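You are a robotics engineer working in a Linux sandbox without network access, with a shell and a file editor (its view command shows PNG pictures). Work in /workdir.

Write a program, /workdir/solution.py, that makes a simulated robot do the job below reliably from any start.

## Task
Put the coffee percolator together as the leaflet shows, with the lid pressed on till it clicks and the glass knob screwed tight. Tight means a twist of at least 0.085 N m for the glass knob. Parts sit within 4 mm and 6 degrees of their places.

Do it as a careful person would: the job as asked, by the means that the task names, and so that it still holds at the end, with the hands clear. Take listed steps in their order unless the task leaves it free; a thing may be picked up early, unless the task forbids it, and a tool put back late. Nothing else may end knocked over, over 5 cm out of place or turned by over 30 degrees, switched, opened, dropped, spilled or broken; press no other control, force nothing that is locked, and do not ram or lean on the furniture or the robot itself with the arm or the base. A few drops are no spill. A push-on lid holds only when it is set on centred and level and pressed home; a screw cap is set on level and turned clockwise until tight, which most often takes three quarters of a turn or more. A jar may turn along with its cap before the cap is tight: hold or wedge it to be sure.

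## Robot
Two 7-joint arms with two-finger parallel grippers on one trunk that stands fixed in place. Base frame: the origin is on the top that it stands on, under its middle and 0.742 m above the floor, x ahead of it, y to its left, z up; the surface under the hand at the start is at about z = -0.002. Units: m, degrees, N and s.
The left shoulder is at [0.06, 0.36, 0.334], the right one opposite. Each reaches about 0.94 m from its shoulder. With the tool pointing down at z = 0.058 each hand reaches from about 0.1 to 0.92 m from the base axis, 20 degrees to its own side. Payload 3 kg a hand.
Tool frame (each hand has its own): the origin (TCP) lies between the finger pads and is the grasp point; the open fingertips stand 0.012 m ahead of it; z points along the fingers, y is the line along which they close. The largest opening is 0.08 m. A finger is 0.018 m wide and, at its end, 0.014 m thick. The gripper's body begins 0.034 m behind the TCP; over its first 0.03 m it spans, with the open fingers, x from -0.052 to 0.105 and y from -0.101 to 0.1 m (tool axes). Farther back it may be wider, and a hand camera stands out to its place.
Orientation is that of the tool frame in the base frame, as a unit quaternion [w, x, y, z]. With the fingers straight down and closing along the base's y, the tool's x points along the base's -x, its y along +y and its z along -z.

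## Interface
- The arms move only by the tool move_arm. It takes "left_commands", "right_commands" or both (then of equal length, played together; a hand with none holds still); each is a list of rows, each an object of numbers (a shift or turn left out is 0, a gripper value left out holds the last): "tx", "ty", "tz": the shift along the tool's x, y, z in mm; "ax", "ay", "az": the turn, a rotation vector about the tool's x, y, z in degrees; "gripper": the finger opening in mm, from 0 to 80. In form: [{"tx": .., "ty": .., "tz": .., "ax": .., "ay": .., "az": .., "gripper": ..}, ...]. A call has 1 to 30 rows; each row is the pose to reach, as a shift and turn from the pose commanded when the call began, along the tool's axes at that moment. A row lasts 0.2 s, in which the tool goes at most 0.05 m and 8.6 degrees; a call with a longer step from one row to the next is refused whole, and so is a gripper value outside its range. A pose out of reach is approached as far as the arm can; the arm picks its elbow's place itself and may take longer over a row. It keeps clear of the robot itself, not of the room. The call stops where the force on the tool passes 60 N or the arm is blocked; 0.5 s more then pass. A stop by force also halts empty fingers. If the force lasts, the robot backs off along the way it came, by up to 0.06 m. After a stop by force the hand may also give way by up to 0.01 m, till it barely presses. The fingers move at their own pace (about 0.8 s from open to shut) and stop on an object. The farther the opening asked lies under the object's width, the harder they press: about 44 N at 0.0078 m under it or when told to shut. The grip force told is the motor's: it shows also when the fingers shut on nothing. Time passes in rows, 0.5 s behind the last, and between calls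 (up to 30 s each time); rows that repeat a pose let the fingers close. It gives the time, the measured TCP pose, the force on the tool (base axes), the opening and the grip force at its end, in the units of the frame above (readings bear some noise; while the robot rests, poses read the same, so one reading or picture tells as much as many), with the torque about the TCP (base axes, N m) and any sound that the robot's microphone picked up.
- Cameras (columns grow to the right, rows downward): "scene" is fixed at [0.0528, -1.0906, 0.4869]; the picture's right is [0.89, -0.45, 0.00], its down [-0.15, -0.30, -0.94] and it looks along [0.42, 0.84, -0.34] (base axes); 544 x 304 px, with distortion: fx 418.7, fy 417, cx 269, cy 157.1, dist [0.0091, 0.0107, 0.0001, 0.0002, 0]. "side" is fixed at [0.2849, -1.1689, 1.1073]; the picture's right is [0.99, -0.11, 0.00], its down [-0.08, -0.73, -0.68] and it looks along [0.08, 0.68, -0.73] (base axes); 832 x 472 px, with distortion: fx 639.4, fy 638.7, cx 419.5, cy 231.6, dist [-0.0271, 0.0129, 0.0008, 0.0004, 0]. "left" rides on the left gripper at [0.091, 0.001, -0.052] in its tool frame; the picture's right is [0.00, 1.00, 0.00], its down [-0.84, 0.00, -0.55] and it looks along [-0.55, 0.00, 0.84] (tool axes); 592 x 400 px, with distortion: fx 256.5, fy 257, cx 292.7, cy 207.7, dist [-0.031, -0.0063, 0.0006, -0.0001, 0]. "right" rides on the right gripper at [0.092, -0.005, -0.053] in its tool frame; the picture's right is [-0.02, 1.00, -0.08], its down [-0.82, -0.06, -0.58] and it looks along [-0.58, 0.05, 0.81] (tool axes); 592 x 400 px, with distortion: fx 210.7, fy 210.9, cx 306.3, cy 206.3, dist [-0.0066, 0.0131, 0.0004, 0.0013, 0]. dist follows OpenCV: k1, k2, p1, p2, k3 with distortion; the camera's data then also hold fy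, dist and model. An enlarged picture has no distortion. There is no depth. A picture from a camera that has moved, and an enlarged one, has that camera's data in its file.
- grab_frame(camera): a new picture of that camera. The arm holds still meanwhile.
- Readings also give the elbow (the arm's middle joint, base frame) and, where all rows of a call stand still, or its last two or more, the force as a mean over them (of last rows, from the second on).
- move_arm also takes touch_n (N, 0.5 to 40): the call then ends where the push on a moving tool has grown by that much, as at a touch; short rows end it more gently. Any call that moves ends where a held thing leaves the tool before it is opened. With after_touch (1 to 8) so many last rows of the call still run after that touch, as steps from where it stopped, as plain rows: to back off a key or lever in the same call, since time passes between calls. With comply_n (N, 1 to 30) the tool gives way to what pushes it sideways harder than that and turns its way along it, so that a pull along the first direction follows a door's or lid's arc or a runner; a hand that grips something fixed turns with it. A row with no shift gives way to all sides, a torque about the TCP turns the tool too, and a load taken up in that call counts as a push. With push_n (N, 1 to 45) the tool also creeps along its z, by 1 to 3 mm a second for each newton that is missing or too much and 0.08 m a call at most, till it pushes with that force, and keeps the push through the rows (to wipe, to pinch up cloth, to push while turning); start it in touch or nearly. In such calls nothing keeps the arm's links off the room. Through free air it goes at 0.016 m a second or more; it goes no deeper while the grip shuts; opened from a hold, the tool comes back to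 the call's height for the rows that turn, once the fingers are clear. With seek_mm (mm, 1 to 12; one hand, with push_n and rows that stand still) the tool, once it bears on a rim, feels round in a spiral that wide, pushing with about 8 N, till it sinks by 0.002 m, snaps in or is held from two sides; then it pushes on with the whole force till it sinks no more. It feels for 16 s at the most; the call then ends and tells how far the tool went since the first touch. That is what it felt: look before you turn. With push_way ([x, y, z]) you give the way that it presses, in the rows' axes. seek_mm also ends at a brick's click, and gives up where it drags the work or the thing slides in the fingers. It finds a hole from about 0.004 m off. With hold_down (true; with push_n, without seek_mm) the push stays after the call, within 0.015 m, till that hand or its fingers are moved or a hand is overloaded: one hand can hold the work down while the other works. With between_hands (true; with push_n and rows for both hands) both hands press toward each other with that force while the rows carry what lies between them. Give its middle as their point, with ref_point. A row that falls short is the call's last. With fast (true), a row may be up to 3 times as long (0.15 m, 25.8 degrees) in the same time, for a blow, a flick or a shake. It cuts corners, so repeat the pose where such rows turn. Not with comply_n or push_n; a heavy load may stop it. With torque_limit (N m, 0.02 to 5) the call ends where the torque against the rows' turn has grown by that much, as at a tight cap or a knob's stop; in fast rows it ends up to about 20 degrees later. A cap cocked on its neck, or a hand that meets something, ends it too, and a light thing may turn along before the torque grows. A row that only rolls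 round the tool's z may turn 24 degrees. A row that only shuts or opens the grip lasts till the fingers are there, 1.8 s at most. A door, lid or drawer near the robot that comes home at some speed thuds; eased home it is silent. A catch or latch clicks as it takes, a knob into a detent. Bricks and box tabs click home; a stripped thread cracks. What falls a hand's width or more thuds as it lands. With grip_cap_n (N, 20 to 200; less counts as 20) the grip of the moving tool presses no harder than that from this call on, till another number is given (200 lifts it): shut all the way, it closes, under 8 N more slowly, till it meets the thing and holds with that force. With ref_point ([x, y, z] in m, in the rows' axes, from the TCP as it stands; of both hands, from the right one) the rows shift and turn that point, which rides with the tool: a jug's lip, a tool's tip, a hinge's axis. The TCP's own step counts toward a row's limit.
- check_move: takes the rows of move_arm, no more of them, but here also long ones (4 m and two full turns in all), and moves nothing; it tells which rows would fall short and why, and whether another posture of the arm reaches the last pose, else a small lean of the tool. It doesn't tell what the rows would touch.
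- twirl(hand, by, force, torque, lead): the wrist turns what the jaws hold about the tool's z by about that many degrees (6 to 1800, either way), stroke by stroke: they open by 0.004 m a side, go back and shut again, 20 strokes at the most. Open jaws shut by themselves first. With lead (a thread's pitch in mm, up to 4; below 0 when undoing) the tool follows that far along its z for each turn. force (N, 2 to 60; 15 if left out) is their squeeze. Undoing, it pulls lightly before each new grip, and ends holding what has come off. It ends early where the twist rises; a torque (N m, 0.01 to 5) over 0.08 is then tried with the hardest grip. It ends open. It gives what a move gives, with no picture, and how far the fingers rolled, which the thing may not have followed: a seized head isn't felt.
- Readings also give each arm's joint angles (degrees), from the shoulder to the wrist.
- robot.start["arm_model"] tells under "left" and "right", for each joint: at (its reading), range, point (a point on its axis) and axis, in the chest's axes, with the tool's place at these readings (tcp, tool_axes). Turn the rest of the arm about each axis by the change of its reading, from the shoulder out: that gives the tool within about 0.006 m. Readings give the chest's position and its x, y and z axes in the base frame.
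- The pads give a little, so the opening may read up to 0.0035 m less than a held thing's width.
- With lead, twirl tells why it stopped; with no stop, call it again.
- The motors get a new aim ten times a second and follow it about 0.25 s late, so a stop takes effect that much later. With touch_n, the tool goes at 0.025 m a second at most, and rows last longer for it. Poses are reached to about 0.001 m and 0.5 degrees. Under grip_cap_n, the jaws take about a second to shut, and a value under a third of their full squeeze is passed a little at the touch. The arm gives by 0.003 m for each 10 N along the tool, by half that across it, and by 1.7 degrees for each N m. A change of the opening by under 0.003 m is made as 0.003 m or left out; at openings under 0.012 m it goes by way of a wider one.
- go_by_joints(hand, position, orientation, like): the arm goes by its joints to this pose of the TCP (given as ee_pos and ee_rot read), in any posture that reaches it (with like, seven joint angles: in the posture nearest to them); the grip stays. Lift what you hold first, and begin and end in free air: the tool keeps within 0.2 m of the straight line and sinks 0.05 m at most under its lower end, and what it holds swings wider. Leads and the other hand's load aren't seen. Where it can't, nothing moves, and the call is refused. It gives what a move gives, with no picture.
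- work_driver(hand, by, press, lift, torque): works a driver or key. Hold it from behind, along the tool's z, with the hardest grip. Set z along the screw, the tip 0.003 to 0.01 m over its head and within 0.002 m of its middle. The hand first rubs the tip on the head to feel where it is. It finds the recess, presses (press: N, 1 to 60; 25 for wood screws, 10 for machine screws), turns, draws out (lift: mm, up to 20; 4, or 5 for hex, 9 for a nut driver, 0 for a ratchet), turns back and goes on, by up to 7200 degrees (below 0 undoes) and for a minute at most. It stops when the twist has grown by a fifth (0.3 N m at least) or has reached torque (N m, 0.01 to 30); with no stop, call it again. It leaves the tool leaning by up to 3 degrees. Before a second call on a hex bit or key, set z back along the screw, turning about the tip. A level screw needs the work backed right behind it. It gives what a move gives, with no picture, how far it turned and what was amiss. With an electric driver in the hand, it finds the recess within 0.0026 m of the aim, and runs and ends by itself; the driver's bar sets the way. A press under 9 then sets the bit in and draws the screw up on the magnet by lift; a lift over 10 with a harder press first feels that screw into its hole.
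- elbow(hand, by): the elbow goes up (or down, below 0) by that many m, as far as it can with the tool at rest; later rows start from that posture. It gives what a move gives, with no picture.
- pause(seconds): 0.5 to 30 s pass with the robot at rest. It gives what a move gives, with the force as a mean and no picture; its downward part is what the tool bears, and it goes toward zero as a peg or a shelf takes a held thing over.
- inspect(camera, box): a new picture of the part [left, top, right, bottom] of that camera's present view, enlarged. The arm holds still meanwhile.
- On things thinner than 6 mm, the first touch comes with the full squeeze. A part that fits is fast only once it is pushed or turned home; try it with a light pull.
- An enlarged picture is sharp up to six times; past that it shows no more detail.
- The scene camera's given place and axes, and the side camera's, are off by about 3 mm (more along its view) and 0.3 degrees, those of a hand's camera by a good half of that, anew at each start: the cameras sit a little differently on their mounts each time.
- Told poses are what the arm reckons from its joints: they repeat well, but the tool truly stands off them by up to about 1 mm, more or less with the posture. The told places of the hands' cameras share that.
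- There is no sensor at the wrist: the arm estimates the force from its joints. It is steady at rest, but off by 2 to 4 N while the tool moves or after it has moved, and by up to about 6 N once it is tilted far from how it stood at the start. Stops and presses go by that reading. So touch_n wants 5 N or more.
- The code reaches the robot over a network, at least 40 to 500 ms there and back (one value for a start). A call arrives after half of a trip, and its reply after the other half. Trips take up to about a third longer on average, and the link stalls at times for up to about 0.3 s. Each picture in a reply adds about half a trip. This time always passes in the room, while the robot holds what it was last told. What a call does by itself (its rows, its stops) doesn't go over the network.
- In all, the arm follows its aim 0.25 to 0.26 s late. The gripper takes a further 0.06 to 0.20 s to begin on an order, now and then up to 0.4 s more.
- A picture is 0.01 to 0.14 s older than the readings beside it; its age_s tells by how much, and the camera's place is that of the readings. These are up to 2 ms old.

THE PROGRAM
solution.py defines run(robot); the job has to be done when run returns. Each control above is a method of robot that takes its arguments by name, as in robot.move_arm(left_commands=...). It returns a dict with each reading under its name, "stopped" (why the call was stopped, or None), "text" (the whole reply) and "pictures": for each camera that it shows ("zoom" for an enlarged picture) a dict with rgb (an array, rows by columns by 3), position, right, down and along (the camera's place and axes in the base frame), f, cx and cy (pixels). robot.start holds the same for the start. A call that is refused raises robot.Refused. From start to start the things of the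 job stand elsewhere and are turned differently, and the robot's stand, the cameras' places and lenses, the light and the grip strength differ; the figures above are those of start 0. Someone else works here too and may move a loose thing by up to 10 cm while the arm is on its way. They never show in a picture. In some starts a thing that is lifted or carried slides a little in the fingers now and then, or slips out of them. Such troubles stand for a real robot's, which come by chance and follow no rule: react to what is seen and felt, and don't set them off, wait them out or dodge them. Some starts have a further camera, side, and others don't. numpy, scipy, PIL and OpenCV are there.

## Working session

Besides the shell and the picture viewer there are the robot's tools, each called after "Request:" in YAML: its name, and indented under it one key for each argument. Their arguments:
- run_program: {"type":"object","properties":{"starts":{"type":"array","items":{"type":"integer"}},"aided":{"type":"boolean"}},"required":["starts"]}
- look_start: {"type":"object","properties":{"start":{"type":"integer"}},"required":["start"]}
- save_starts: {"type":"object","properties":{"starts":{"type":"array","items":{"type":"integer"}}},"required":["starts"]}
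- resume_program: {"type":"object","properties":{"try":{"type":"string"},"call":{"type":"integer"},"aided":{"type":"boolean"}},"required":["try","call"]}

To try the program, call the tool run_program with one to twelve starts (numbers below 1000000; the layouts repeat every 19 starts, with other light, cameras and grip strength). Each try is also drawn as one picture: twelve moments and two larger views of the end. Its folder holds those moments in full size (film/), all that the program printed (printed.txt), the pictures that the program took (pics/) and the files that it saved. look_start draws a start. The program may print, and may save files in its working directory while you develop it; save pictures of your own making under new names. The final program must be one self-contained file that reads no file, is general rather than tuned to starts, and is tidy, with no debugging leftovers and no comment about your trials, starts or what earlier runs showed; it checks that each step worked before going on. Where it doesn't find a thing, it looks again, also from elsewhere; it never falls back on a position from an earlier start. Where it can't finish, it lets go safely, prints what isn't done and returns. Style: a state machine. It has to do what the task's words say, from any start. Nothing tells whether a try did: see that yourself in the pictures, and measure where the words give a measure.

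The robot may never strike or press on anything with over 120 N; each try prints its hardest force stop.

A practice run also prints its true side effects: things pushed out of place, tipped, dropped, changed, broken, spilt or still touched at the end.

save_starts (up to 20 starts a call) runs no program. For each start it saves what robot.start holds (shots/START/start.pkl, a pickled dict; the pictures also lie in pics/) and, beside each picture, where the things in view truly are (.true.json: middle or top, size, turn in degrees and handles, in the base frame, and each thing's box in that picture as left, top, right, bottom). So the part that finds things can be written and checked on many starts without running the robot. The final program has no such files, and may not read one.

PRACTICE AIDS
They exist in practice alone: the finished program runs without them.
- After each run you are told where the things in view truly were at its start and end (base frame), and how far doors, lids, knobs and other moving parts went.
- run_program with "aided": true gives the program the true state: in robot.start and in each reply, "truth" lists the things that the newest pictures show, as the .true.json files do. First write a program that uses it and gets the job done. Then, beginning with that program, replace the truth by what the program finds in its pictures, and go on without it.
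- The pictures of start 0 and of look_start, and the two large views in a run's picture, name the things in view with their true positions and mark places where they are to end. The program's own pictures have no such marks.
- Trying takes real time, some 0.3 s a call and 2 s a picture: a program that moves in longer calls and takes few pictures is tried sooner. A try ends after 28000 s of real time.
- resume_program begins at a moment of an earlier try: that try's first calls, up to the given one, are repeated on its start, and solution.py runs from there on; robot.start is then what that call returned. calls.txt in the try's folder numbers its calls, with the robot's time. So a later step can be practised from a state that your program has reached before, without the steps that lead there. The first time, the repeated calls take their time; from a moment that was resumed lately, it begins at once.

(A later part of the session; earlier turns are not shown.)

```bash
cd /workdir; wc -l src/*; cat src/70_job.py
```

```text
    10 src/00_head.py
   207 src/10_kin.py
   251 src/20_shapes.py
   236 src/30_view.py
   213 src/35_room.py
   399 src/40_motion.py
   170 src/50_eyes.py
   240 src/60_plan.py
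   374 src/70_job.py
  2100 total
# ---------------------------------------------------------------- the job

TRIES = 12                             # troubles with one part before the job is given up
TIGHT = 0.14                           # N m; the twist asked for, with a margin for the reading's noise
NUDGES = np.vstack([np.zeros(3), circle(1.2, 0, 4)[:, :3], circle(2.4, 0, 6)[:, :3]])


class Job:
    """The state machine. Each state is a method that returns the next one, or raises a Trouble."""

    def __init__(self, robot):
        self.room = Room()
        self.hands = [Hand(robot, side, self.room) for side in ('left', 'right')]
        self.hands[0].other, self.hands[1].other = self.hands[::-1]
        self.eyes = Eyes(self.room, self.hands)
        self.planner = Planner(self.room, self.hands)
        self.troubles = Counter()
        self.gauged = False
        self.fastened = Counter()      # how often the lid has clicked and the knob has been felt to be tight
        self.turned = 0.0              # how far the knob has been turned since it was set on
        self.ruled_out = []            # places at which the part that is due turned out not to be
        self.hand = self.hands[0]      # the hand at work
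        self.pick = None               # what it takes, and how
        self.taken = None              # that thing as it lay
        self.goal = None               # that thing where it is to go

    @property
    def due(self):
        """The part whose turn it is."""
        return next((name for name in PARTS if name not in self.room.seated), None)

    def run(self):
        state = self.begin
        while state:
            try:
                state = state()
            except Trouble as trouble:
                print('%s: %s' % (self.due, trouble))
                state = self.retry(self.recover)

    def retry(self, state):
        self.troubles[self.due] += 1
        return state if self.troubles[self.due] <= TRIES else self.finish

    # -- looking around

    def begin(self):
        for hand in self.hands:
            hand.move(shifted(hand.T, UP * max(0.38 - hand.T[2, 3], 0)))
        return self.survey

    def survey(self):
        """Looks over the whole table for the pot and the loose things."""
        room = self.room
        for hand in self.hands:
            hand.set_fingers(0.08)
        views = self.eyes.survey()
        loose = [name for name in ('lid', 'basket', 'spreader', 'stem', 'knob', 'block', 'handle', 'spring')
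                 if name not in room.seated]
        room.things = {name: body for name, body in room.things.items() if name not in loose}
        room.unseen_height = 0.16
        score, pot = room.search('pot', views, room.standing('pot'))
        if score < 0.22:
            raise Trouble('the pot is not to be seen')
        room.put('pot', pot)
        if self.gauged:
            self.eyes.revisit_pot()
        else:
            self.eyes.gauge()
        self.gauged = True
        for name in loose:
            avoid = self.ruled_out * (name == self.due)
            score, body = room.search(name, views, room.standing(name), avoid=avoid)
            if name in FALLEN and (score < 0.48 or self.troubles[name]):
                score, body = best([(score, body), room.search(name, views, room.lying(name), avoid=avoid)])
            if score > (0.25 if name in PARTS else 0.15):
                room.put(name, body)
        room.unseen_height = 0.0
        return self.examine if self.troubles[self.due] else self.approach

    def examine(self):
        """Looks closely at the pot and at the place where the part that is due was last seen."""
        room, name = self.room, self.due
        try:
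            self.eyes.revisit_pot()
        except Trouble as trouble:
            print(trouble)
            return self.retry(self.survey)
        spot = room.things.get(name, room.pot).middle()
        body = self.eyes.locate(name, spot)
        if not body and norm(level(spot - room.pot.middle())) > 0.06:
            body = self.eyes.locate(name, room.pot.middle())
        if not body:
            print('%s: it is not to be seen there' % name)
            self.ruled_out = self.ruled_out[-1:] + [spot]
            return self.retry(self.survey)
        room.put(name, body)
        done = room.sits(name, body) and self.fastened[name] >= {'lid': 1, 'knob': 2}.get(name, 0)
        return self.accept if done else self.approach

    def recover(self):
        """Gets the hand free and clear after a trouble."""
        hand = self.hand
        if not self.gauged:
            return self.survey
        if hand.held:
            self.raise_held()
            return self.set_down
        if self.taken:
            self.room.put(self.pick.name, self.taken.moved(level(hand.T[:3, 3] - self.taken.middle())))
            self.taken = None
        hand.release()
        self.withdraw()
        hand.set_fingers(0.08)
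        return self.examine if self.troubles[self.due] % 3 else self.survey

    # -- taking a thing

    def approach(self):
        name = self.due
        if name not in self.room.things:
            print('%s: it is not to be seen' % name)
            return self.retry(self.survey)
        if near_mounts(self.room.things[name]):
            for hand in self.hands:
                hand.rest()
                hand.set_fingers(wide_opening(PARTS[name].width * MM))
        self.pick = self.planner.next_pick(name)
        if not self.pick:
            raise Trouble('there is no way to take it')
        self.hand = self.pick.hand
        self.hand.other.rest()
        self.hand.set_fingers(wide_opening(self.pick.grasp.width))
        self.hand.travel(self.pick.joints)
        self.hand.settle()
        return self.shift_pot if self.pick.name == 'pot' else self.take

    def take(self):
        """Looks at the part from over it and again from between the open fingers, and grips it."""
        hand, room, name, grasp = self.hand, self.room, self.pick.name, self.pick.grasp
        body, others = room.things[name], room.others(name)
        lean = 0 if body.T[2, 2] > 0.9999 else 2
        play = (2, 2, 1, lean, lean, 3, body.shape.slack)
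        views = [hand.picture_of(body, 14)]
        score, body = match(views[0], body, 0.012, 0.6 * MM, others)
        agreeing, body = fit(views, body, play, others=others)
        if score < 0.2 or agreeing < 0.5:
            raise Trouble('the %s is not where it was' % name)
        self.planner.shunned.append(body.T @ grasp.T)
        hand.feel_to(backed_off(body.T @ grasp.T, 0.035))
        hand.feel_to(backed_off(body.T @ grasp.T, 2 * MM))
        views.append(hand.picture_of(body, 14))
        ray = unit(body.middle() - views[0].eye)
        agreeing, body = best(fit(views, body.moved(depth * MM * ray), play, others=others) for depth in (0, -3, 3))
        if agreeing < 0.55:
            raise Trouble('the %s is not between the fingers' % name)
        room.put(name, body)
        hand.feel_to(body.T @ grasp.T)
        hand.set_fingers(0, grip_cap_n=30)
        if abs(hand.opening + 1 * MM - grasp.width) > 3 * MM:
            raise Trouble('the fingers did not close on the %s' % name)
        self.planner.shunned.pop()
        held = body.carried(inverse(hand.T))
        hand.held, hand.grip = held.moved((0, -apply(held.T, grasp.T[:3, 3])[1], 0)), hand.opening
        self.taken = room.things.pop(name)
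        if name == self.due and name in ('lid', 'knob') and room.sits(name, body, (THREAD - 2) * (name == 'knob')):
            return self.press if name == 'lid' else self.screw
        hand.move(shifted(hand.aim, self.pick.shift), 0.08)
        return self.carry

    def carry(self):
        hand, name = self.hand, self.pick.name
        placings = self.planner.placings(hand, name, self.pick.grasp) if name == self.due else []
        placing = cheapest((cost + effort(hand.joints, joints), joints) for cost, joints in placings)
        if not placing:
            return self.retry(self.set_down)
        hand.travel(placing[1])
        hand.settle()
        return self.insert

    def set_down(self):
        """Stands the held part on a free spot, or else lays it back where it was."""
        hand, name = self.hand, self.pick.name
        _, joints, self.goal = self.planner.set_down(hand, name, self.pick.grasp) or (0, self.pick.joints, self.taken)
        hand.travel(joints)
        hand.settle()
        with tolerated():
            self.eyes.see_held(hand)
        end = self.tool_for(self.goal)
        hand.move(shifted(end, 0.025 * UP), 0.08)
        hand.lower(shifted(end, -4 * MM * UP), [end[2, 3]])
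        self.let_go()
        return self.examine

    def shift_pot(self):
        """Draws the pot a little way off a part that lies too near it, or turns it."""
        hand = self.hand
        self.eyes.see_pot(hand)
        T = self.room.pot.T @ self.pick.grasp.T
        hand.feel_to(backed_off(T, 0.035))
        hand.feel_to(T)
        hand.set_fingers(0, grip_cap_n=30)
        end = spun(shifted(T, self.pick.shift), self.pick.roll)
        hand.move(end, 0.025, touch_n=20)
        hand.release()
        self.room.put('pot', self.room.pot.carried(end @ inverse(T)))
        self.withdraw()
        return self.retry(self.examine)

    # -- putting a part on

    def insert(self):
        """Lowers the part onto its guide; where it is held up, tries again a little to the side."""
        hand, name, part = self.hand, self.due, PARTS[self.due]
        self.eyes.see_held(hand)
        self.goal = self.eyes.see_seat(hand, name)
        end = self.planner.release_height(name, self.pick.grasp) + THREAD * (name == 'knob')
        hand.move(self.tool_at(part.clear + 10), 0.1)
        hand.move(self.tool_at(part.clear - 6), 0.08)
        home = end + min(4, 0.65 * (part.entry - end)) + 2 * (name == 'knob' and self.slants())
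        hand.heard, self.turned = '', 0.0
        for nudge in NUDGES:
            snags = [self.tool_at(height)[2, 3] for height in (part.entry, end)]
            hand.lower(shifted(self.tool_at(end - 3), nudge), snags[:1 + (part.entry - end > 6)])
            if self.height() < home:
                return {'lid': self.press, 'knob': self.screw}.get(name, self.verify)
            hand.move(shifted(hand.aim, 6 * MM * UP), 0.04)
            self.eyes.see_held(hand)
        raise Trouble('it does not go in')

    def press(self):
        """Presses on the lid, harder each time, until it clicks."""
        hand = self.hand
        for force in (20, 33, 45, 45):
            if not self.clicked():
                hand.push(force, [0] * 10)
        if not self.clicked():
            hand.follow(shifted(hand.aim, -3 * MM * UP), [0.3, 0.6, 1, 1], touch_n=12)
        self.track_pot()
        if not self.clicked():
            self.let_go()
            raise Trouble('it did not click')
        self.fastened['lid'] += 1
        return self.verify

    def screw(self):
        """Turns the knob stroke by stroke until the last four twists show it to be tight."""
        if self.slants():
            self.let_go()
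            return self.retry(self.examine)
        self.track_pot()
        self.taken = None
        force, twists = 12.0, [0.0]
        while sum(twists[-4:]) < 4 * TIGHT:
            if self.turned > 2 * THREAD_TURN:
                self.turned = THREAD_TURN
                raise Trouble('it does not get tight')
            firm = twists[-1] > TIGHT / 2
            force = np.clip(force + 1.5 * firm, 12 + self.turned / 100, 30)
            rolled, twist = self.stroke(10 if firm else max(THREAD_TURN - 50 - self.turned, 30), force)
            self.turned += rolled
            twists.append(twist)
        self.fastened['knob'] += 1
        return self.verify

    def verify(self):
        self.let_go()
        if self.due == 'knob':
            before = self.room.pot.T[:3, 0]
            self.eyes.revisit_pot()
            if angle_between(before, self.room.pot.T[:3, 0]) < 7:
                raise Trouble('it has not taken the pot along, so it may be short of its stop')
        if not self.eyes.see_seated(self.hand, self.due):
            raise Trouble('it does not seem to sit in its place')
        return self.accept

    def accept(self):
        self.room.seated.append(self.due)
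        self.room.put('pot', self.room.pot)
        self.ruled_out = []
        for hand in self.hands:
            hand.shunned = []
        return self.approach if self.due else self.finish

    def finish(self):
        """Puts down whatever is still held, takes the hands away and tells how far the job got."""
        hand = self.hand
        for step in (self.raise_held, self.set_down, hand.rest, self.set_down, self.lower_held):
            if hand.held:
                with tolerated():
                    step()
        for step in [self.let_go] * bool(self.due) + [hand.rest, hand.other.rest]:
            with tolerated():
                step()
        left = [name for name in PARTS if name not in self.room.seated]
        print('Not done: %s not put on.' % ', '.join(left) if left else 'The percolator is put together.')

    # -- steps that the states share

    def tool_for(self, body):
        """The tool pose that brings the held part to a pose; a round part keeps its present spin."""
        T = body.T
        if self.pick.name in ROUND and T[2, 2] > 0.99:
            now = (self.hand.aim @ self.hand.held.T)[:3, :3]
            T = pose(swing(now[:, 2], UP) @ now, T[:3, 3])
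        return T @ inverse(self.hand.held.T)

    def tool_at(self, height):
        """The tool pose that holds the part over its seat, with its foot so many mm high in the pot."""
        return self.tool_for(self.goal.moved(UP * (height - PARTS[self.due].seat) * MM * self.room.size))

    def height(self):
        return self.room.pot.local((self.hand.T @ self.hand.held.T)[:3, 3])[2] / MM

    def stroke(self, angle, force):
        """Grips the knob anew, clear of the lid's collar, and turns it while pressing the pot onto the table.

        The pot creeps a little under each push, so it is drawn back to its place first.
        Gives how far the hand rolled and the twist, which is the torque that goes when the fingers open.
        """
        hand = self.hand
        over_collar = (self.room.things['lid'].corners()[:, 2].max() + FINGERTIP + 5.5 * MM) * UP
        grip = pose(swing(hand.T[:3, 2], -UP) @ hand.T[:3, :3], level(hand.T[:3, 3]) + over_collar)
        hand.release()
        hand.move(spun(grip, -min(hand.roll_room(-1), max(angle + 20 - hand.roll_room(1), 0))))
        hand.set_fingers(0, grip_cap_n=200)
        angle, before = min(angle, hand.roll_room(1) - 10), hand.joints[6]
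        if angle < 10 or abs(hand.opening - hand.grip) > 3 * MM:
            raise Trouble('the hand cannot turn it')
        hand.follow(shifted(hand.aim, level((self.room.pot.T - hand.aim)[:3, 3])), [0.5, 1])
        hand.push(force, [0] * 4)
        if angle < 15 or hand.push(force, np.arange(5, angle + 1, 5), torque_limit=0.18):
            hand.push(force, [0, 0, 0, 2, 4, 6, 8])
        rolled, torque = abs(hand.joints[6] - before), hand.torque[2]
        hand.set_fingers(hand.opening + 8 * MM)
        return rolled, torque - hand.torque[2]

    def track_pot(self):
        """The pot creeps along with the hand that presses on it."""
        room = self.room
        room.put('pot', room.pot.moved(level((self.hand.T - room.pot.T)[:3, 3])))
        room.put(self.due, room.seat(self.due))

    def slants(self):
        return angle_between(self.hand.T[:3, 2], -UP) > 4

    def clicked(self):
        return 'snap' in self.hand.heard or 'click' in self.hand.heard

    def raise_held(self):
        name, hand = self.pick.name, self.hand
        with self.room.supposing(name, hand.held.carried(hand.T)):
            shift = self.planner.lift(name)
        hand.follow(shifted(hand.aim, shift), np.linspace(0.1, 1, 10))

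    def lower_held(self):
        hand = self.hand
        drop = hand.held.carried(hand.T).corners()[:, 2].min() - self.room.table
        hand.lower(shifted(hand.aim, -drop * UP), [])

    def withdraw(self):
        """Draws the open hand back along its fingers, as far as there is room."""
        self.hand.follow(backed_off(self.hand.aim, HOVER), [0.15, 0.4, 0.7, 1])

    def let_go(self):
        if self.hand.held:
            self.room.put(self.pick.name, self.hand.held.carried(self.hand.T))
        self.taken = None
        self.hand.release()
        self.withdraw()


def run(robot):
    Job(robot).run()
```

```bash
cd /workdir; cat src/35_room.py src/50_eyes.py
```

```text
# ---------------------------------------------------------------- the room and what is in it

# The parts in the leaflet's order. In mm: the width in the fingers, the least height of the fingertips on the
# part, and the heights of its foot in the pot: when seated, when it meets its guide and when it is clear.
Part = namedtuple('Part', 'width tips seat entry clear guide')
PARTS = {
    'stem': Part(8, 122, 4, 11, 158, 'pot'),
    'spring': Part(13.4, 2, 67.6, 150, 165, 'stem'),
    'basket': Part(14.4, 32, 85.6, 150, 165, 'stem'),
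    'spreader': Part(24, 4.2, 127.6, 137.6, 165, 'basket'),
    'lid': Part(36, 20.5, 133, 140, 165, 'pot'),
    'knob': Part(35.5, 10, 158, 166, 182, 'lid'),
    'handle': Part(18, 83, SOCKET_TOP - HANDLE_ARM, SOCKET_TOP - TANG_END, 100, 'pot'),
}
ROUND = ('stem', 'spring', 'basket', 'spreader', 'lid', 'knob')
THREAD, THREAD_TURN = 6.0, 630         # how far the knob sinks (mm) and turns (degrees) as it is screwed in

# How a part may lie after a fall: its tilt and its spin about its own axis.
FALLEN = {'stem': [(99.7, 0)], 'spring': [(90, 0)], 'knob': [(94, 0), (124, 0), (157, 0)],
          'block': [(90, 0), (90, 90)], 'handle': [(90, 90), (90, -90), (90, 0), (61, 180)]}

CELL = 0.005
CELLS = grid(np.arange(-0.05, 0.75, CELL), np.arange(-0.9, 0.9, CELL)).reshape(160, 360, 2)


def best(scored):
    return max(scored, key=lambda entry: entry[0], default=(0.0, None))


def best_few(scored, count):
    return [body for _, body in sorted(scored, key=lambda entry: -entry[0])[:count]]


class Room:
    """The table and the things on it, as far as they have been seen."""

    WALL = 0.78

    def __init__(self):
        self.table, self.size = -0.005, 0.965      # first guesses, until the pot is measured
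        self.unseen_height = 0.3                   # all below counts as filled until the table has been seen
        self.bare = np.ones(CELLS.shape[:2], np.float32)
        self.sides = (-1.0, 1.0)                   # y of the table's right and left edge
        self.things = {}
        self.seated = []

    @property
    def pot(self):
        return self.things['pot']

    def body(self, name, T):
        if name in ON_ITS_SIDE and -0.8 < T[2, 2] < 0.5:
            return Body(ON_ITS_SIDE[name], T, self.size)
        return Body(CLOSED_POT if name == 'pot' and 'lid' in self.seated else SHAPES[name], T, self.size)

    def others(self, *names):
        return [body for name, body in self.things.items() if name not in names]

    def put(self, name, body):
        """Notes where a thing is; the seated parts go with the pot."""
        self.things[name] = self.body(name, body.T)
        for part in self.seated:
            self.things[part] = self.seat(part)

    @contextmanager
    def supposing(self, name, body):
        """For a while, a thing is elsewhere or, with no body, gone."""
        known, self.things = self.things, {other: self.things[other] for other in self.things if other != name}
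        if body:
            self.put(name, body)
        try:
            yield
        finally:
            self.things = known

    def seat(self, name, height=None):
        """The part in its place in the pot, or at another height over that place."""
        foot = (SOCKET_X - TANG_X if name == 'handle' else 0, 0, PARTS[name].seat if height is None else height)
        return Body(SHAPES[name], pose(self.pot.T[:3, :3], self.pot.place(np.array(foot) * MM)), self.size)

    def sits(self, name, body, proud=0.0):
        """True if the body is in the part's seat, or up to so many mm over it."""
        x, y, z = (self.seat(name).local(body.middle()) - body.shape.middle) / MM
        return np.hypot(x, y) < 4 and -4 < z < 3.5 + proud and angle_between(body.T[:3, 2], UP) < 4.5

    def distance(self, points, skip=()):
        """How far points are from the wall, the table and the things; skipping a thing skips the table."""
        flat = points.reshape(-1, 3)
        gap = self.WALL - flat[:, 0]
        if not skip:
            gap = np.minimum(gap, flat[:, 2] - self.table - self.unseen_height)
        for body in self.others(*skip):
            corners = body.corners()
            near = ((flat > corners.min(0) - 0.13) & (flat < corners.max(0) + 0.13)).all(1)
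            if near.any():
                gap[near] = np.minimum(gap[near], body.distance(flat[near]))
        return gap.reshape(points.shape[:-1])

    def has_space_for(self, pot):
        corners = pot.corners()
        return min(self.distance(corners, ('pot', *self.seated)).min(), MOUNTS.distance(corners).min()) > 5 * MM

    def away(self, point):
        """The level step to a point from the nearest tall thing: the pot, the trunk or an arm's pedestal."""
        return min((level(point - at) for at in (self.pot.middle(), 0 * UP, SHOULDER, apply(MIRROR, SHOULDER))), key=norm)

    def covers(self, name, loose):
        """The things behind which it is no use to seek a thing."""
        return [MOUNTS] + self.others(name, *(('pot', *self.seated) if loose or name == 'pot' else ()))

    def bare_share(self, point, radius):
        """The share of bare table top around a point."""
        near = ((CELLS - point[:2]) ** 2).sum(-1) < radius ** 2
        return float(self.bare[near].sum() * CELL ** 2 / (np.pi * radius ** 2))

    def map_table(self, views):
        """Notes where the top is bare, and finds its sides as long steps in its shade."""
        points = np.column_stack([CELLS.reshape(-1, 2), np.full(self.bare.size, self.table)])
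        self.bare = steps = np.zeros_like(self.bare)
        for view in views:
            pixels = view.project(points).astype(np.float32).reshape(CELLS.shape)
            seen = cv2.remap(view.colours['table'].astype(np.float32), pixels, None, cv2.INTER_LINEAR)
            shade = cv2.remap(cv2.blur(view.smooth, (7, 7)) + 6, pixels, None, cv2.INTER_LINEAR, borderValue=[np.nan] * 3)
            self.bare = np.maximum(self.bare, seen)
            steps = np.fmax(steps, np.linalg.norm(np.gradient(np.log(shade), axis=1), axis=-1))
        lines = CELLS[0, np.percentile(cv2.dilate(steps, np.ones((1, 3)))[20:130], 20, axis=0) > 0.09, 1]
        self.sides = lines[lines < -0.38].max(initial=-1), lines[lines > 0.38].min(initial=1)

    def find_leaflet(self):
        """The leaflet's foot is a long straight gap in the bare top."""
        found = []
        for yaw in np.arange(-40, 41, 2):
            x, y = (grid(*[np.arange(-54, 55) * CELL] * 2) @ turn('z', yaw)[:2, :2]).T.reshape(2, 109, 109)
            under = (x > 0) & (x < 0.04) & (np.abs(y) < 0.21)
            around = (np.abs(x) < 0.04) & (np.abs(y) < 0.25) & ~under
            score = cv2.filter2D(self.bare, -1, around / around.sum() - under / under.sum())
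            found.append((score.max(), (CELLS.reshape(-1, 2)[score.argmax()], yaw)))
        score, (foot, yaw) = best(found)
        if score > 0.5:
            self.things['leaflet'] = Body(SHAPES['leaflet'], pose(turn('ZY', (yaw, LEAFLET_LEAN)), (*foot, self.table)))

    def resting(self, name, yaw=0.0, tilt=0.0, spin=0.0):
        """A thing as it rests on the table."""
        body = self.body(name, pose(turn('ZYZ', (yaw, tilt, spin))))
        return body.moved(UP * (self.table - body.corners()[:, 2].min()))

    def standing(self, name):
        yaws = [0] if name in ROUND else range(0, 180 if name == 'block' else 360, 15)
        return [self.resting(name, yaw) for yaw in yaws]

    def lying(self, name):
        yaws = range(0, 360, 5 if name == 'stem' else 10)
        return [self.resting(name, yaw, *way) for way in FALLEN.get(name, ()) for yaw in yaws]

    def propped(self, name):
        """Poses of a long part that lies with one end on something."""
        ways = [(tilt + by, spin) for tilt, spin in FALLEN[name][:2] for by in (15, -12, -25, -38)]
        yaws = range(0, 360, 6 if name == 'stem' else 12)
        return [self.resting(name, yaw, *way).moved(3 * MM * UP) for way in ways for yaw in yaws]

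    def perched(self, name, heights):
        """Poses of a part that leans on something, with its foot so many mm over the table."""
        leans = [(0, 0)] + [(yaw, tilt) for tilt in (13, 27, 42) for yaw in range(0, 360, 40)]
        return [Body(SHAPES[name], pose(turn('ZYZ', (yaw, tilt, -yaw)) @ self.pot.T[:3, :3],
                                        UP * (self.table + height * MM * self.size)), self.size)
                for height in heights for yaw, tilt in leans]

    def search(self, name, views, stances, loose=False, avoid=()):
        """The place where the views show a thing best, in one of some stances: (score up to 1, body).

        Loose stances are mere guesses of its height and lean. Places to avoid have been ruled out before.
        """
        tilts, found = defaultdict(list), []
        for body in stances:
            tilts[round(body.T[2, 2], 2)].append(body)
        for alike in tilts.values():
            guesses = [(score, body) for view in views for score, body in self.guesses(name, view, alike, loose)
                       if all(norm(body.middle() - at) > 0.025 for at in avoid)]
            found += best_few(guesses, 4 + len(views) // 4 + min(len(alike) // 9, 6))
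        return best(self.confirm(name, views, body, loose) for body in found)

    def guesses(self, name, view, stances, loose):
        """Rough matches of some stances to the patches of the thing's colour in a view."""
        shape, covers = stances[0].shape, self.covers(name, loose)
        reach, grain = min(0.35 * shape.length, 0.04), np.clip(shape.radius / 6, 1 * MM, 2.5 * MM)
        if shape is ON_ITS_SIDE['stem']:
            reach, grain = shape.length / 2, 2 * MM
        middle = np.mean([body.middle() for body in stances], axis=0)
        pixels = view.patches(shape.colour, shape.radius / view.pixel_size(view.onto_plane(view.centre, middle)))[:20]
        pixels = [pixel for pixel, place in zip(pixels, view.onto_plane(pixels, middle))
                  if view.shows(place, covers)[0] and self.bare_share(place, 0.1) > 0.25][:5]
        if loose:
            pixels.append(view.project(level(self.pot.T[:3, 3]) + middle[2] * UP))
        for pixel in pixels:
            starts = [body.moved(view.onto_plane(pixel, body.middle()) - body.middle()) for body in stances]
            for body in best_few((match(view, body, reach, grain) for body in starts), 3 + min(len(starts) // 12, 4)):
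                yield match(view, body, reach / 3, min(grain, 1.5 * MM))

    def confirm(self, name, views, body, loose):
        """Settles a guess against all the views that show its place."""
        others = self.others(name, *(self.seated if name == 'pot' else ()))
        views = [view for view in views if view.shows(body.corners(), self.covers(name, loose)).mean() > 0.6]
        play = (8, 8, 8, 8, 8, 10, 0) if loose else (8, 8, 0, 0, 0, 10, 5 * (name == 'pot'))
        _, body = fit(views, body, play, others=others, reach=4)
        total = 0.0
        for view in views:
            score, there = match(view, body, 3 * MM, 1.5 * MM, others)
            if score > 0.2:
                total += score * fit([view], there, (1, 1, 0, 0, 0, 1, body.shape.slack), others=others, reach=0.9)[0]
        on_table = self.sides[0] < body.middle()[1] < self.sides[1]
        return total / (len(views) + 0.15) * (1 if on_table else 0.6), body


# ---------------------------------------------------------------- looking

TABLE_MIDDLE = np.array([0.38, 0.0, 0.0])


class Eyes:
    """Finds and measures things with the hands' cameras."""

    def __init__(self, room, hands):
        self.room, self.hands = room, hands
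        self.surveys = self.pairs = 0

    def look_from(self, cameras, target):
        """Brings a camera to one of some places; gives its hand."""
        near, far = self.hands if target[1] > 0 else self.hands[::-1]
        try:
            near.look_from(cameras, target)
            return near
        except Trouble:
            far.look_from(cameras, target)
            return far

    def survey(self):
        """Pictures of the whole table, from other places each time."""
        dx, dy, _ = min(self.surveys, 1) * 0.06 * turn('z', 140 * self.surveys)[:, 0]
        self.surveys += 1
        views = []
        for hand, way in zip(self.hands, (1, -1)):
            for x, y in ((0.40 + dx, (0.45 + dy) * way), (0.43 + dx, (0.12 + dy) * way)):
                hand.look_from([(x, y, 0.6)], (x, y, 0), [0])
                if not hand.calibrated:
                    hand.calibrate()
                views += [hand.look_at(grid([x0, x0 + 0.39], [y0, y0 + 0.56], [0]), 0)
                          for x0 in (-0.04, 0.30) for y0 in (y - 0.5, y - 0.06)]
        self.room.map_table(views)
        self.room.find_leaflet()
        return views

    def gauge(self):
        """Views of the pot from two heights tell the size of the parts and the height of the table."""
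        pot, axis = self.room.pot, self.room.pot.T[:3, 3]
        frame = pot.place(circle(72, 130)[:, :3])
        hand = self.look_from([axis + 0.58 * UP], axis)
        views = [hand.look_at(frame)]
        hand.look_from([axis + 0.36 * UP], axis)
        views.append(hand.look_at(frame))
        _, pot = best(match(views[1], Body(pot.shape, pot.T, size), 0.012) for size in np.arange(0.86, 1.1, 0.01))
        _, pot = best(match(views[1], pot.turned(yaw), 0.002) for yaw in range(0, 360, 3))
        for _ in range(3):
            (_, far), (agreeing, near) = (fit([view], match(view, pot, 0.003, 0.5 * MM)[1], (5, 5, 30, 0, 0, 3, 0))
                                          for view in views)
            rims = [body.place(0.14 * UP) - view.eye for body, view in zip((far, near), views)]
            scale = (views[1].eye[2] - views[0].eye[2]) / (rims[0][2] - rims[1][2])
            origin = views[1].eye + scale * (near.T[:3, 3] - views[1].eye)
            pot = Body(pot.shape, pose(near.T[:3, :3], origin), pot.size * scale)
        if agreeing < 0.55 or abs(pot.T[2, 3]) > 0.03:
            raise Trouble('the pot does not look as it should')
        self.room.size, self.room.table = pot.size, pot.T[2, 3]
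        self.room.put('pot', pot)

    def see_pot(self, hand, yaws=(0,)):
        """Finds the pot anew, near where it was."""
        pot = self.room.pot
        view = hand.look_at(pot.place(circle(72, 135)[:, :3]))
        held = [hand.held.carried(view.tool)] if hand.held else []
        shapes = {pot.shape, CLOSED_POT if 'spreader' in self.room.seated else pot.shape}
        _, pot = best(match(view, Body(shape, pot.T, pot.size), 0.015, 0.6 * MM, held, by_colour=False) for shape in shapes)
        _, pot = best(match(view, pot.turned(yaw), 1 * MM, 0.6 * MM, held, by_colour=False) for yaw in yaws)
        agreeing, pot = fit([view], pot, (2, 2, 0.4, 0, 0, 2, 0), others=held)
        if agreeing < 0.4:
            raise Trouble('the pot is not where it was')
        self.room.put('pot', pot)

    def revisit_pot(self):
        axis = self.room.pot.T[:3, 3]
        self.see_pot(self.look_from([axis + 0.42 * UP], axis), range(0, 360, 3))

    def see_held(self, hand):
        """Measures how the part sits in the fingers, in which it may have slid."""
        view = hand.picture_of(hand.held.carried(hand.T), 14)
        held = hand.held.carried(view.tool)
        play = (0.5, 0.3, 1, 0.5, 1, 0, held.shape.slack)
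        agreeing, seen = fit([view], held, play, about=view.tool)
        if agreeing < 0.75:
            slid = [held.carried(view.tool @ pose(turn('y', tilt), (x * MM, 0, z * MM)) @ inverse(view.tool))
                    for x, z, tilt in grid((0, -3, 3), np.arange(-4.5, 14, 1.5), range(-12, 13, 3))]
            slid = best_few(((match(view, body, 0.5 * MM, by_colour=False)[0], body) for body in slid), 6)
            agreeing, seen = best([(agreeing + 0.05, seen)] + [fit([view], body, play, about=view.tool) for body in slid])
        if agreeing < 0.5:
            raise Trouble('it does not sit well in the fingers')
        hand.held = seen.carried(inverse(view.tool))

    def see_seat(self, hand, name):
        """The seat of the held part, measured on the thing that guides it there."""
        self.see_pot(hand)
        room, guide = self.room, PARTS[name].guide
        others = room.others(guide) + [hand.held.carried(hand.T)]
        if name == 'handle':
            view = hand.look_at(room.pot.place(room.pot.shape.solids[2].corners), 20)
            _, pot = best(match(view, room.pot.turned(yaw), 0.7 * MM, 0.3 * MM, others, by_colour=False)
                          for yaw in range(-10, 11))
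            agreeing, pot = fit([view], pot, (0.5, 0.5, 0.3, 0, 0, 2, 0), others=others, reach=1)
            if agreeing < 0.5:
                raise Trouble('the socket is not where it was')
            room.put('pot', pot)
        if guide == 'pot':
            return room.seat(name)
        body = room.things[guide]
        top = UP * body.shape.corners[:, 2].max()
        view = hand.look_at(body.corners()[body.shape.corners[:, 2] > top[2] - 0.03])
        _, seen = match(view, body, 3 * MM, 0.25 * MM, others, by_colour=False)
        agreeing, seen = fit([view], seen, (2, 2, 0.3, 0.5, 0.5, 0, 0), body, others, pose(p=body.place(top)))
        return room.seat(name).moved(level(seen.place(top) - body.place(top)) * (agreeing > 0.45))

    def see_seated(self, hand, name):
        """True if the part is seen to sit in its seat: from above, or from the side where the pot does not hide it."""
        room = self.room
        places = {'knob': circle(170, 310, 6)[:, :3], 'handle': grid([0.1, 0.2], [-0.15, 0.15], [0.33])}
        hand.look_from(room.pot.place(places.get(name, circle(60, 400, 4)[:, :3])),
                       room.pot.place((0.04 * (name == 'handle'), 0, 0.12)))
        self.see_pot(hand)
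        seat, others = room.seat(name), room.others(name, *['pot'] * (name == 'lid'))
        view = hand.picture_of(seat)
        _, body = match(view, seat, 5 * MM, 0.4 * MM, others, by_colour=False)
        aside, proud = (0.1, -2) if name == 'knob' else (1, 0)
        agreeing, body = fit([view], body, (aside, aside, 2, 1, 1, 1, seat.shape.slack), seat, others)
        return agreeing > 0.68 and room.sits(name, body, proud)

    def from_two_sides(self, spot, height, aside, picture):
        """Two pictures of a spot, past the tall things near it, and from other sides each time."""
        self.pairs += 1
        away, around = self.room.away(spot), spot + circle(30, 0, 8)[:, :3]
        across = turn('z', bearing(away) + 90 + min(norm(away) / 0.3, 1) * wrap(140 * self.pairs) / 2)[:, 0]
        overs = level(spot) + height * UP + [0 * UP, 0.25 * level(TABLE_MIDDLE - spot), 0.7 * unit(away) * aside]
        views = []
        for cameras in (overs - aside * across, overs + aside * across):
            hidden = np.array([MOUNTS.hides(around, camera).sum() for camera in cameras])
            views.append(picture(self.look_from(cameras[hidden <= hidden.min() + 1], spot)))
        return views

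    def locate(self, name, spot):
        """The part near a spot, however it stands, lies or leans there, or None."""
        room = self.room
        around = level(spot) + circle(180, 30, 16)[:, :3]
        views = self.from_two_sides(level(spot), 0.48, 0.08, lambda hand: hand.look_at(around))
        searches = [(room.standing(name) + room.lying(name), False), (room.perched(name, (5, 20, 40)), True)]
        if norm(level(spot - room.pot.T[:3, 3])) < 0.2:
            searches.insert(1, (room.perched(name, np.arange(PARTS[name].seat, PARTS[name].entry + 20, 14)), True))
        if name in ('stem', 'handle'):
            searches.append((room.propped(name), True))
        found, close = [], None
        for stances, loose in searches:
            score, body = room.search(name, views, stances, loose)
            if score < 0.15:
                continue
            if not close or norm(body.middle() - spot) > 0.012:
                spot = body.middle()
                in_pot = norm(level(spot - room.pot.middle())) < 0.05 and 'lid' not in room.seated
                height, aside = (0.38, 0.06) if in_pot else (0.34 + 0.3 * spot[2], 0.13)
                close = self.from_two_sides(spot, height, aside, lambda hand: hand.picture_of(body, 16))
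            score, body = best([room.search(name, close, stances, loose), room.confirm(name, close, body, loose)])
            lean = 5 if loose else 0
            agreeing, body = fit(close, body, (3, 3, 3, lean, lean, 5, body.shape.slack),
                                 others=room.others(name) + [MOUNTS], reach=3)
            if score > (0.32 if loose else 0.28) and agreeing > (0.62 if loose else 0.5):
                found.append((score * agreeing * (0.8 if loose else 1), body))
                if agreeing > 0.8:
                    break
        return best(found)[1]
```

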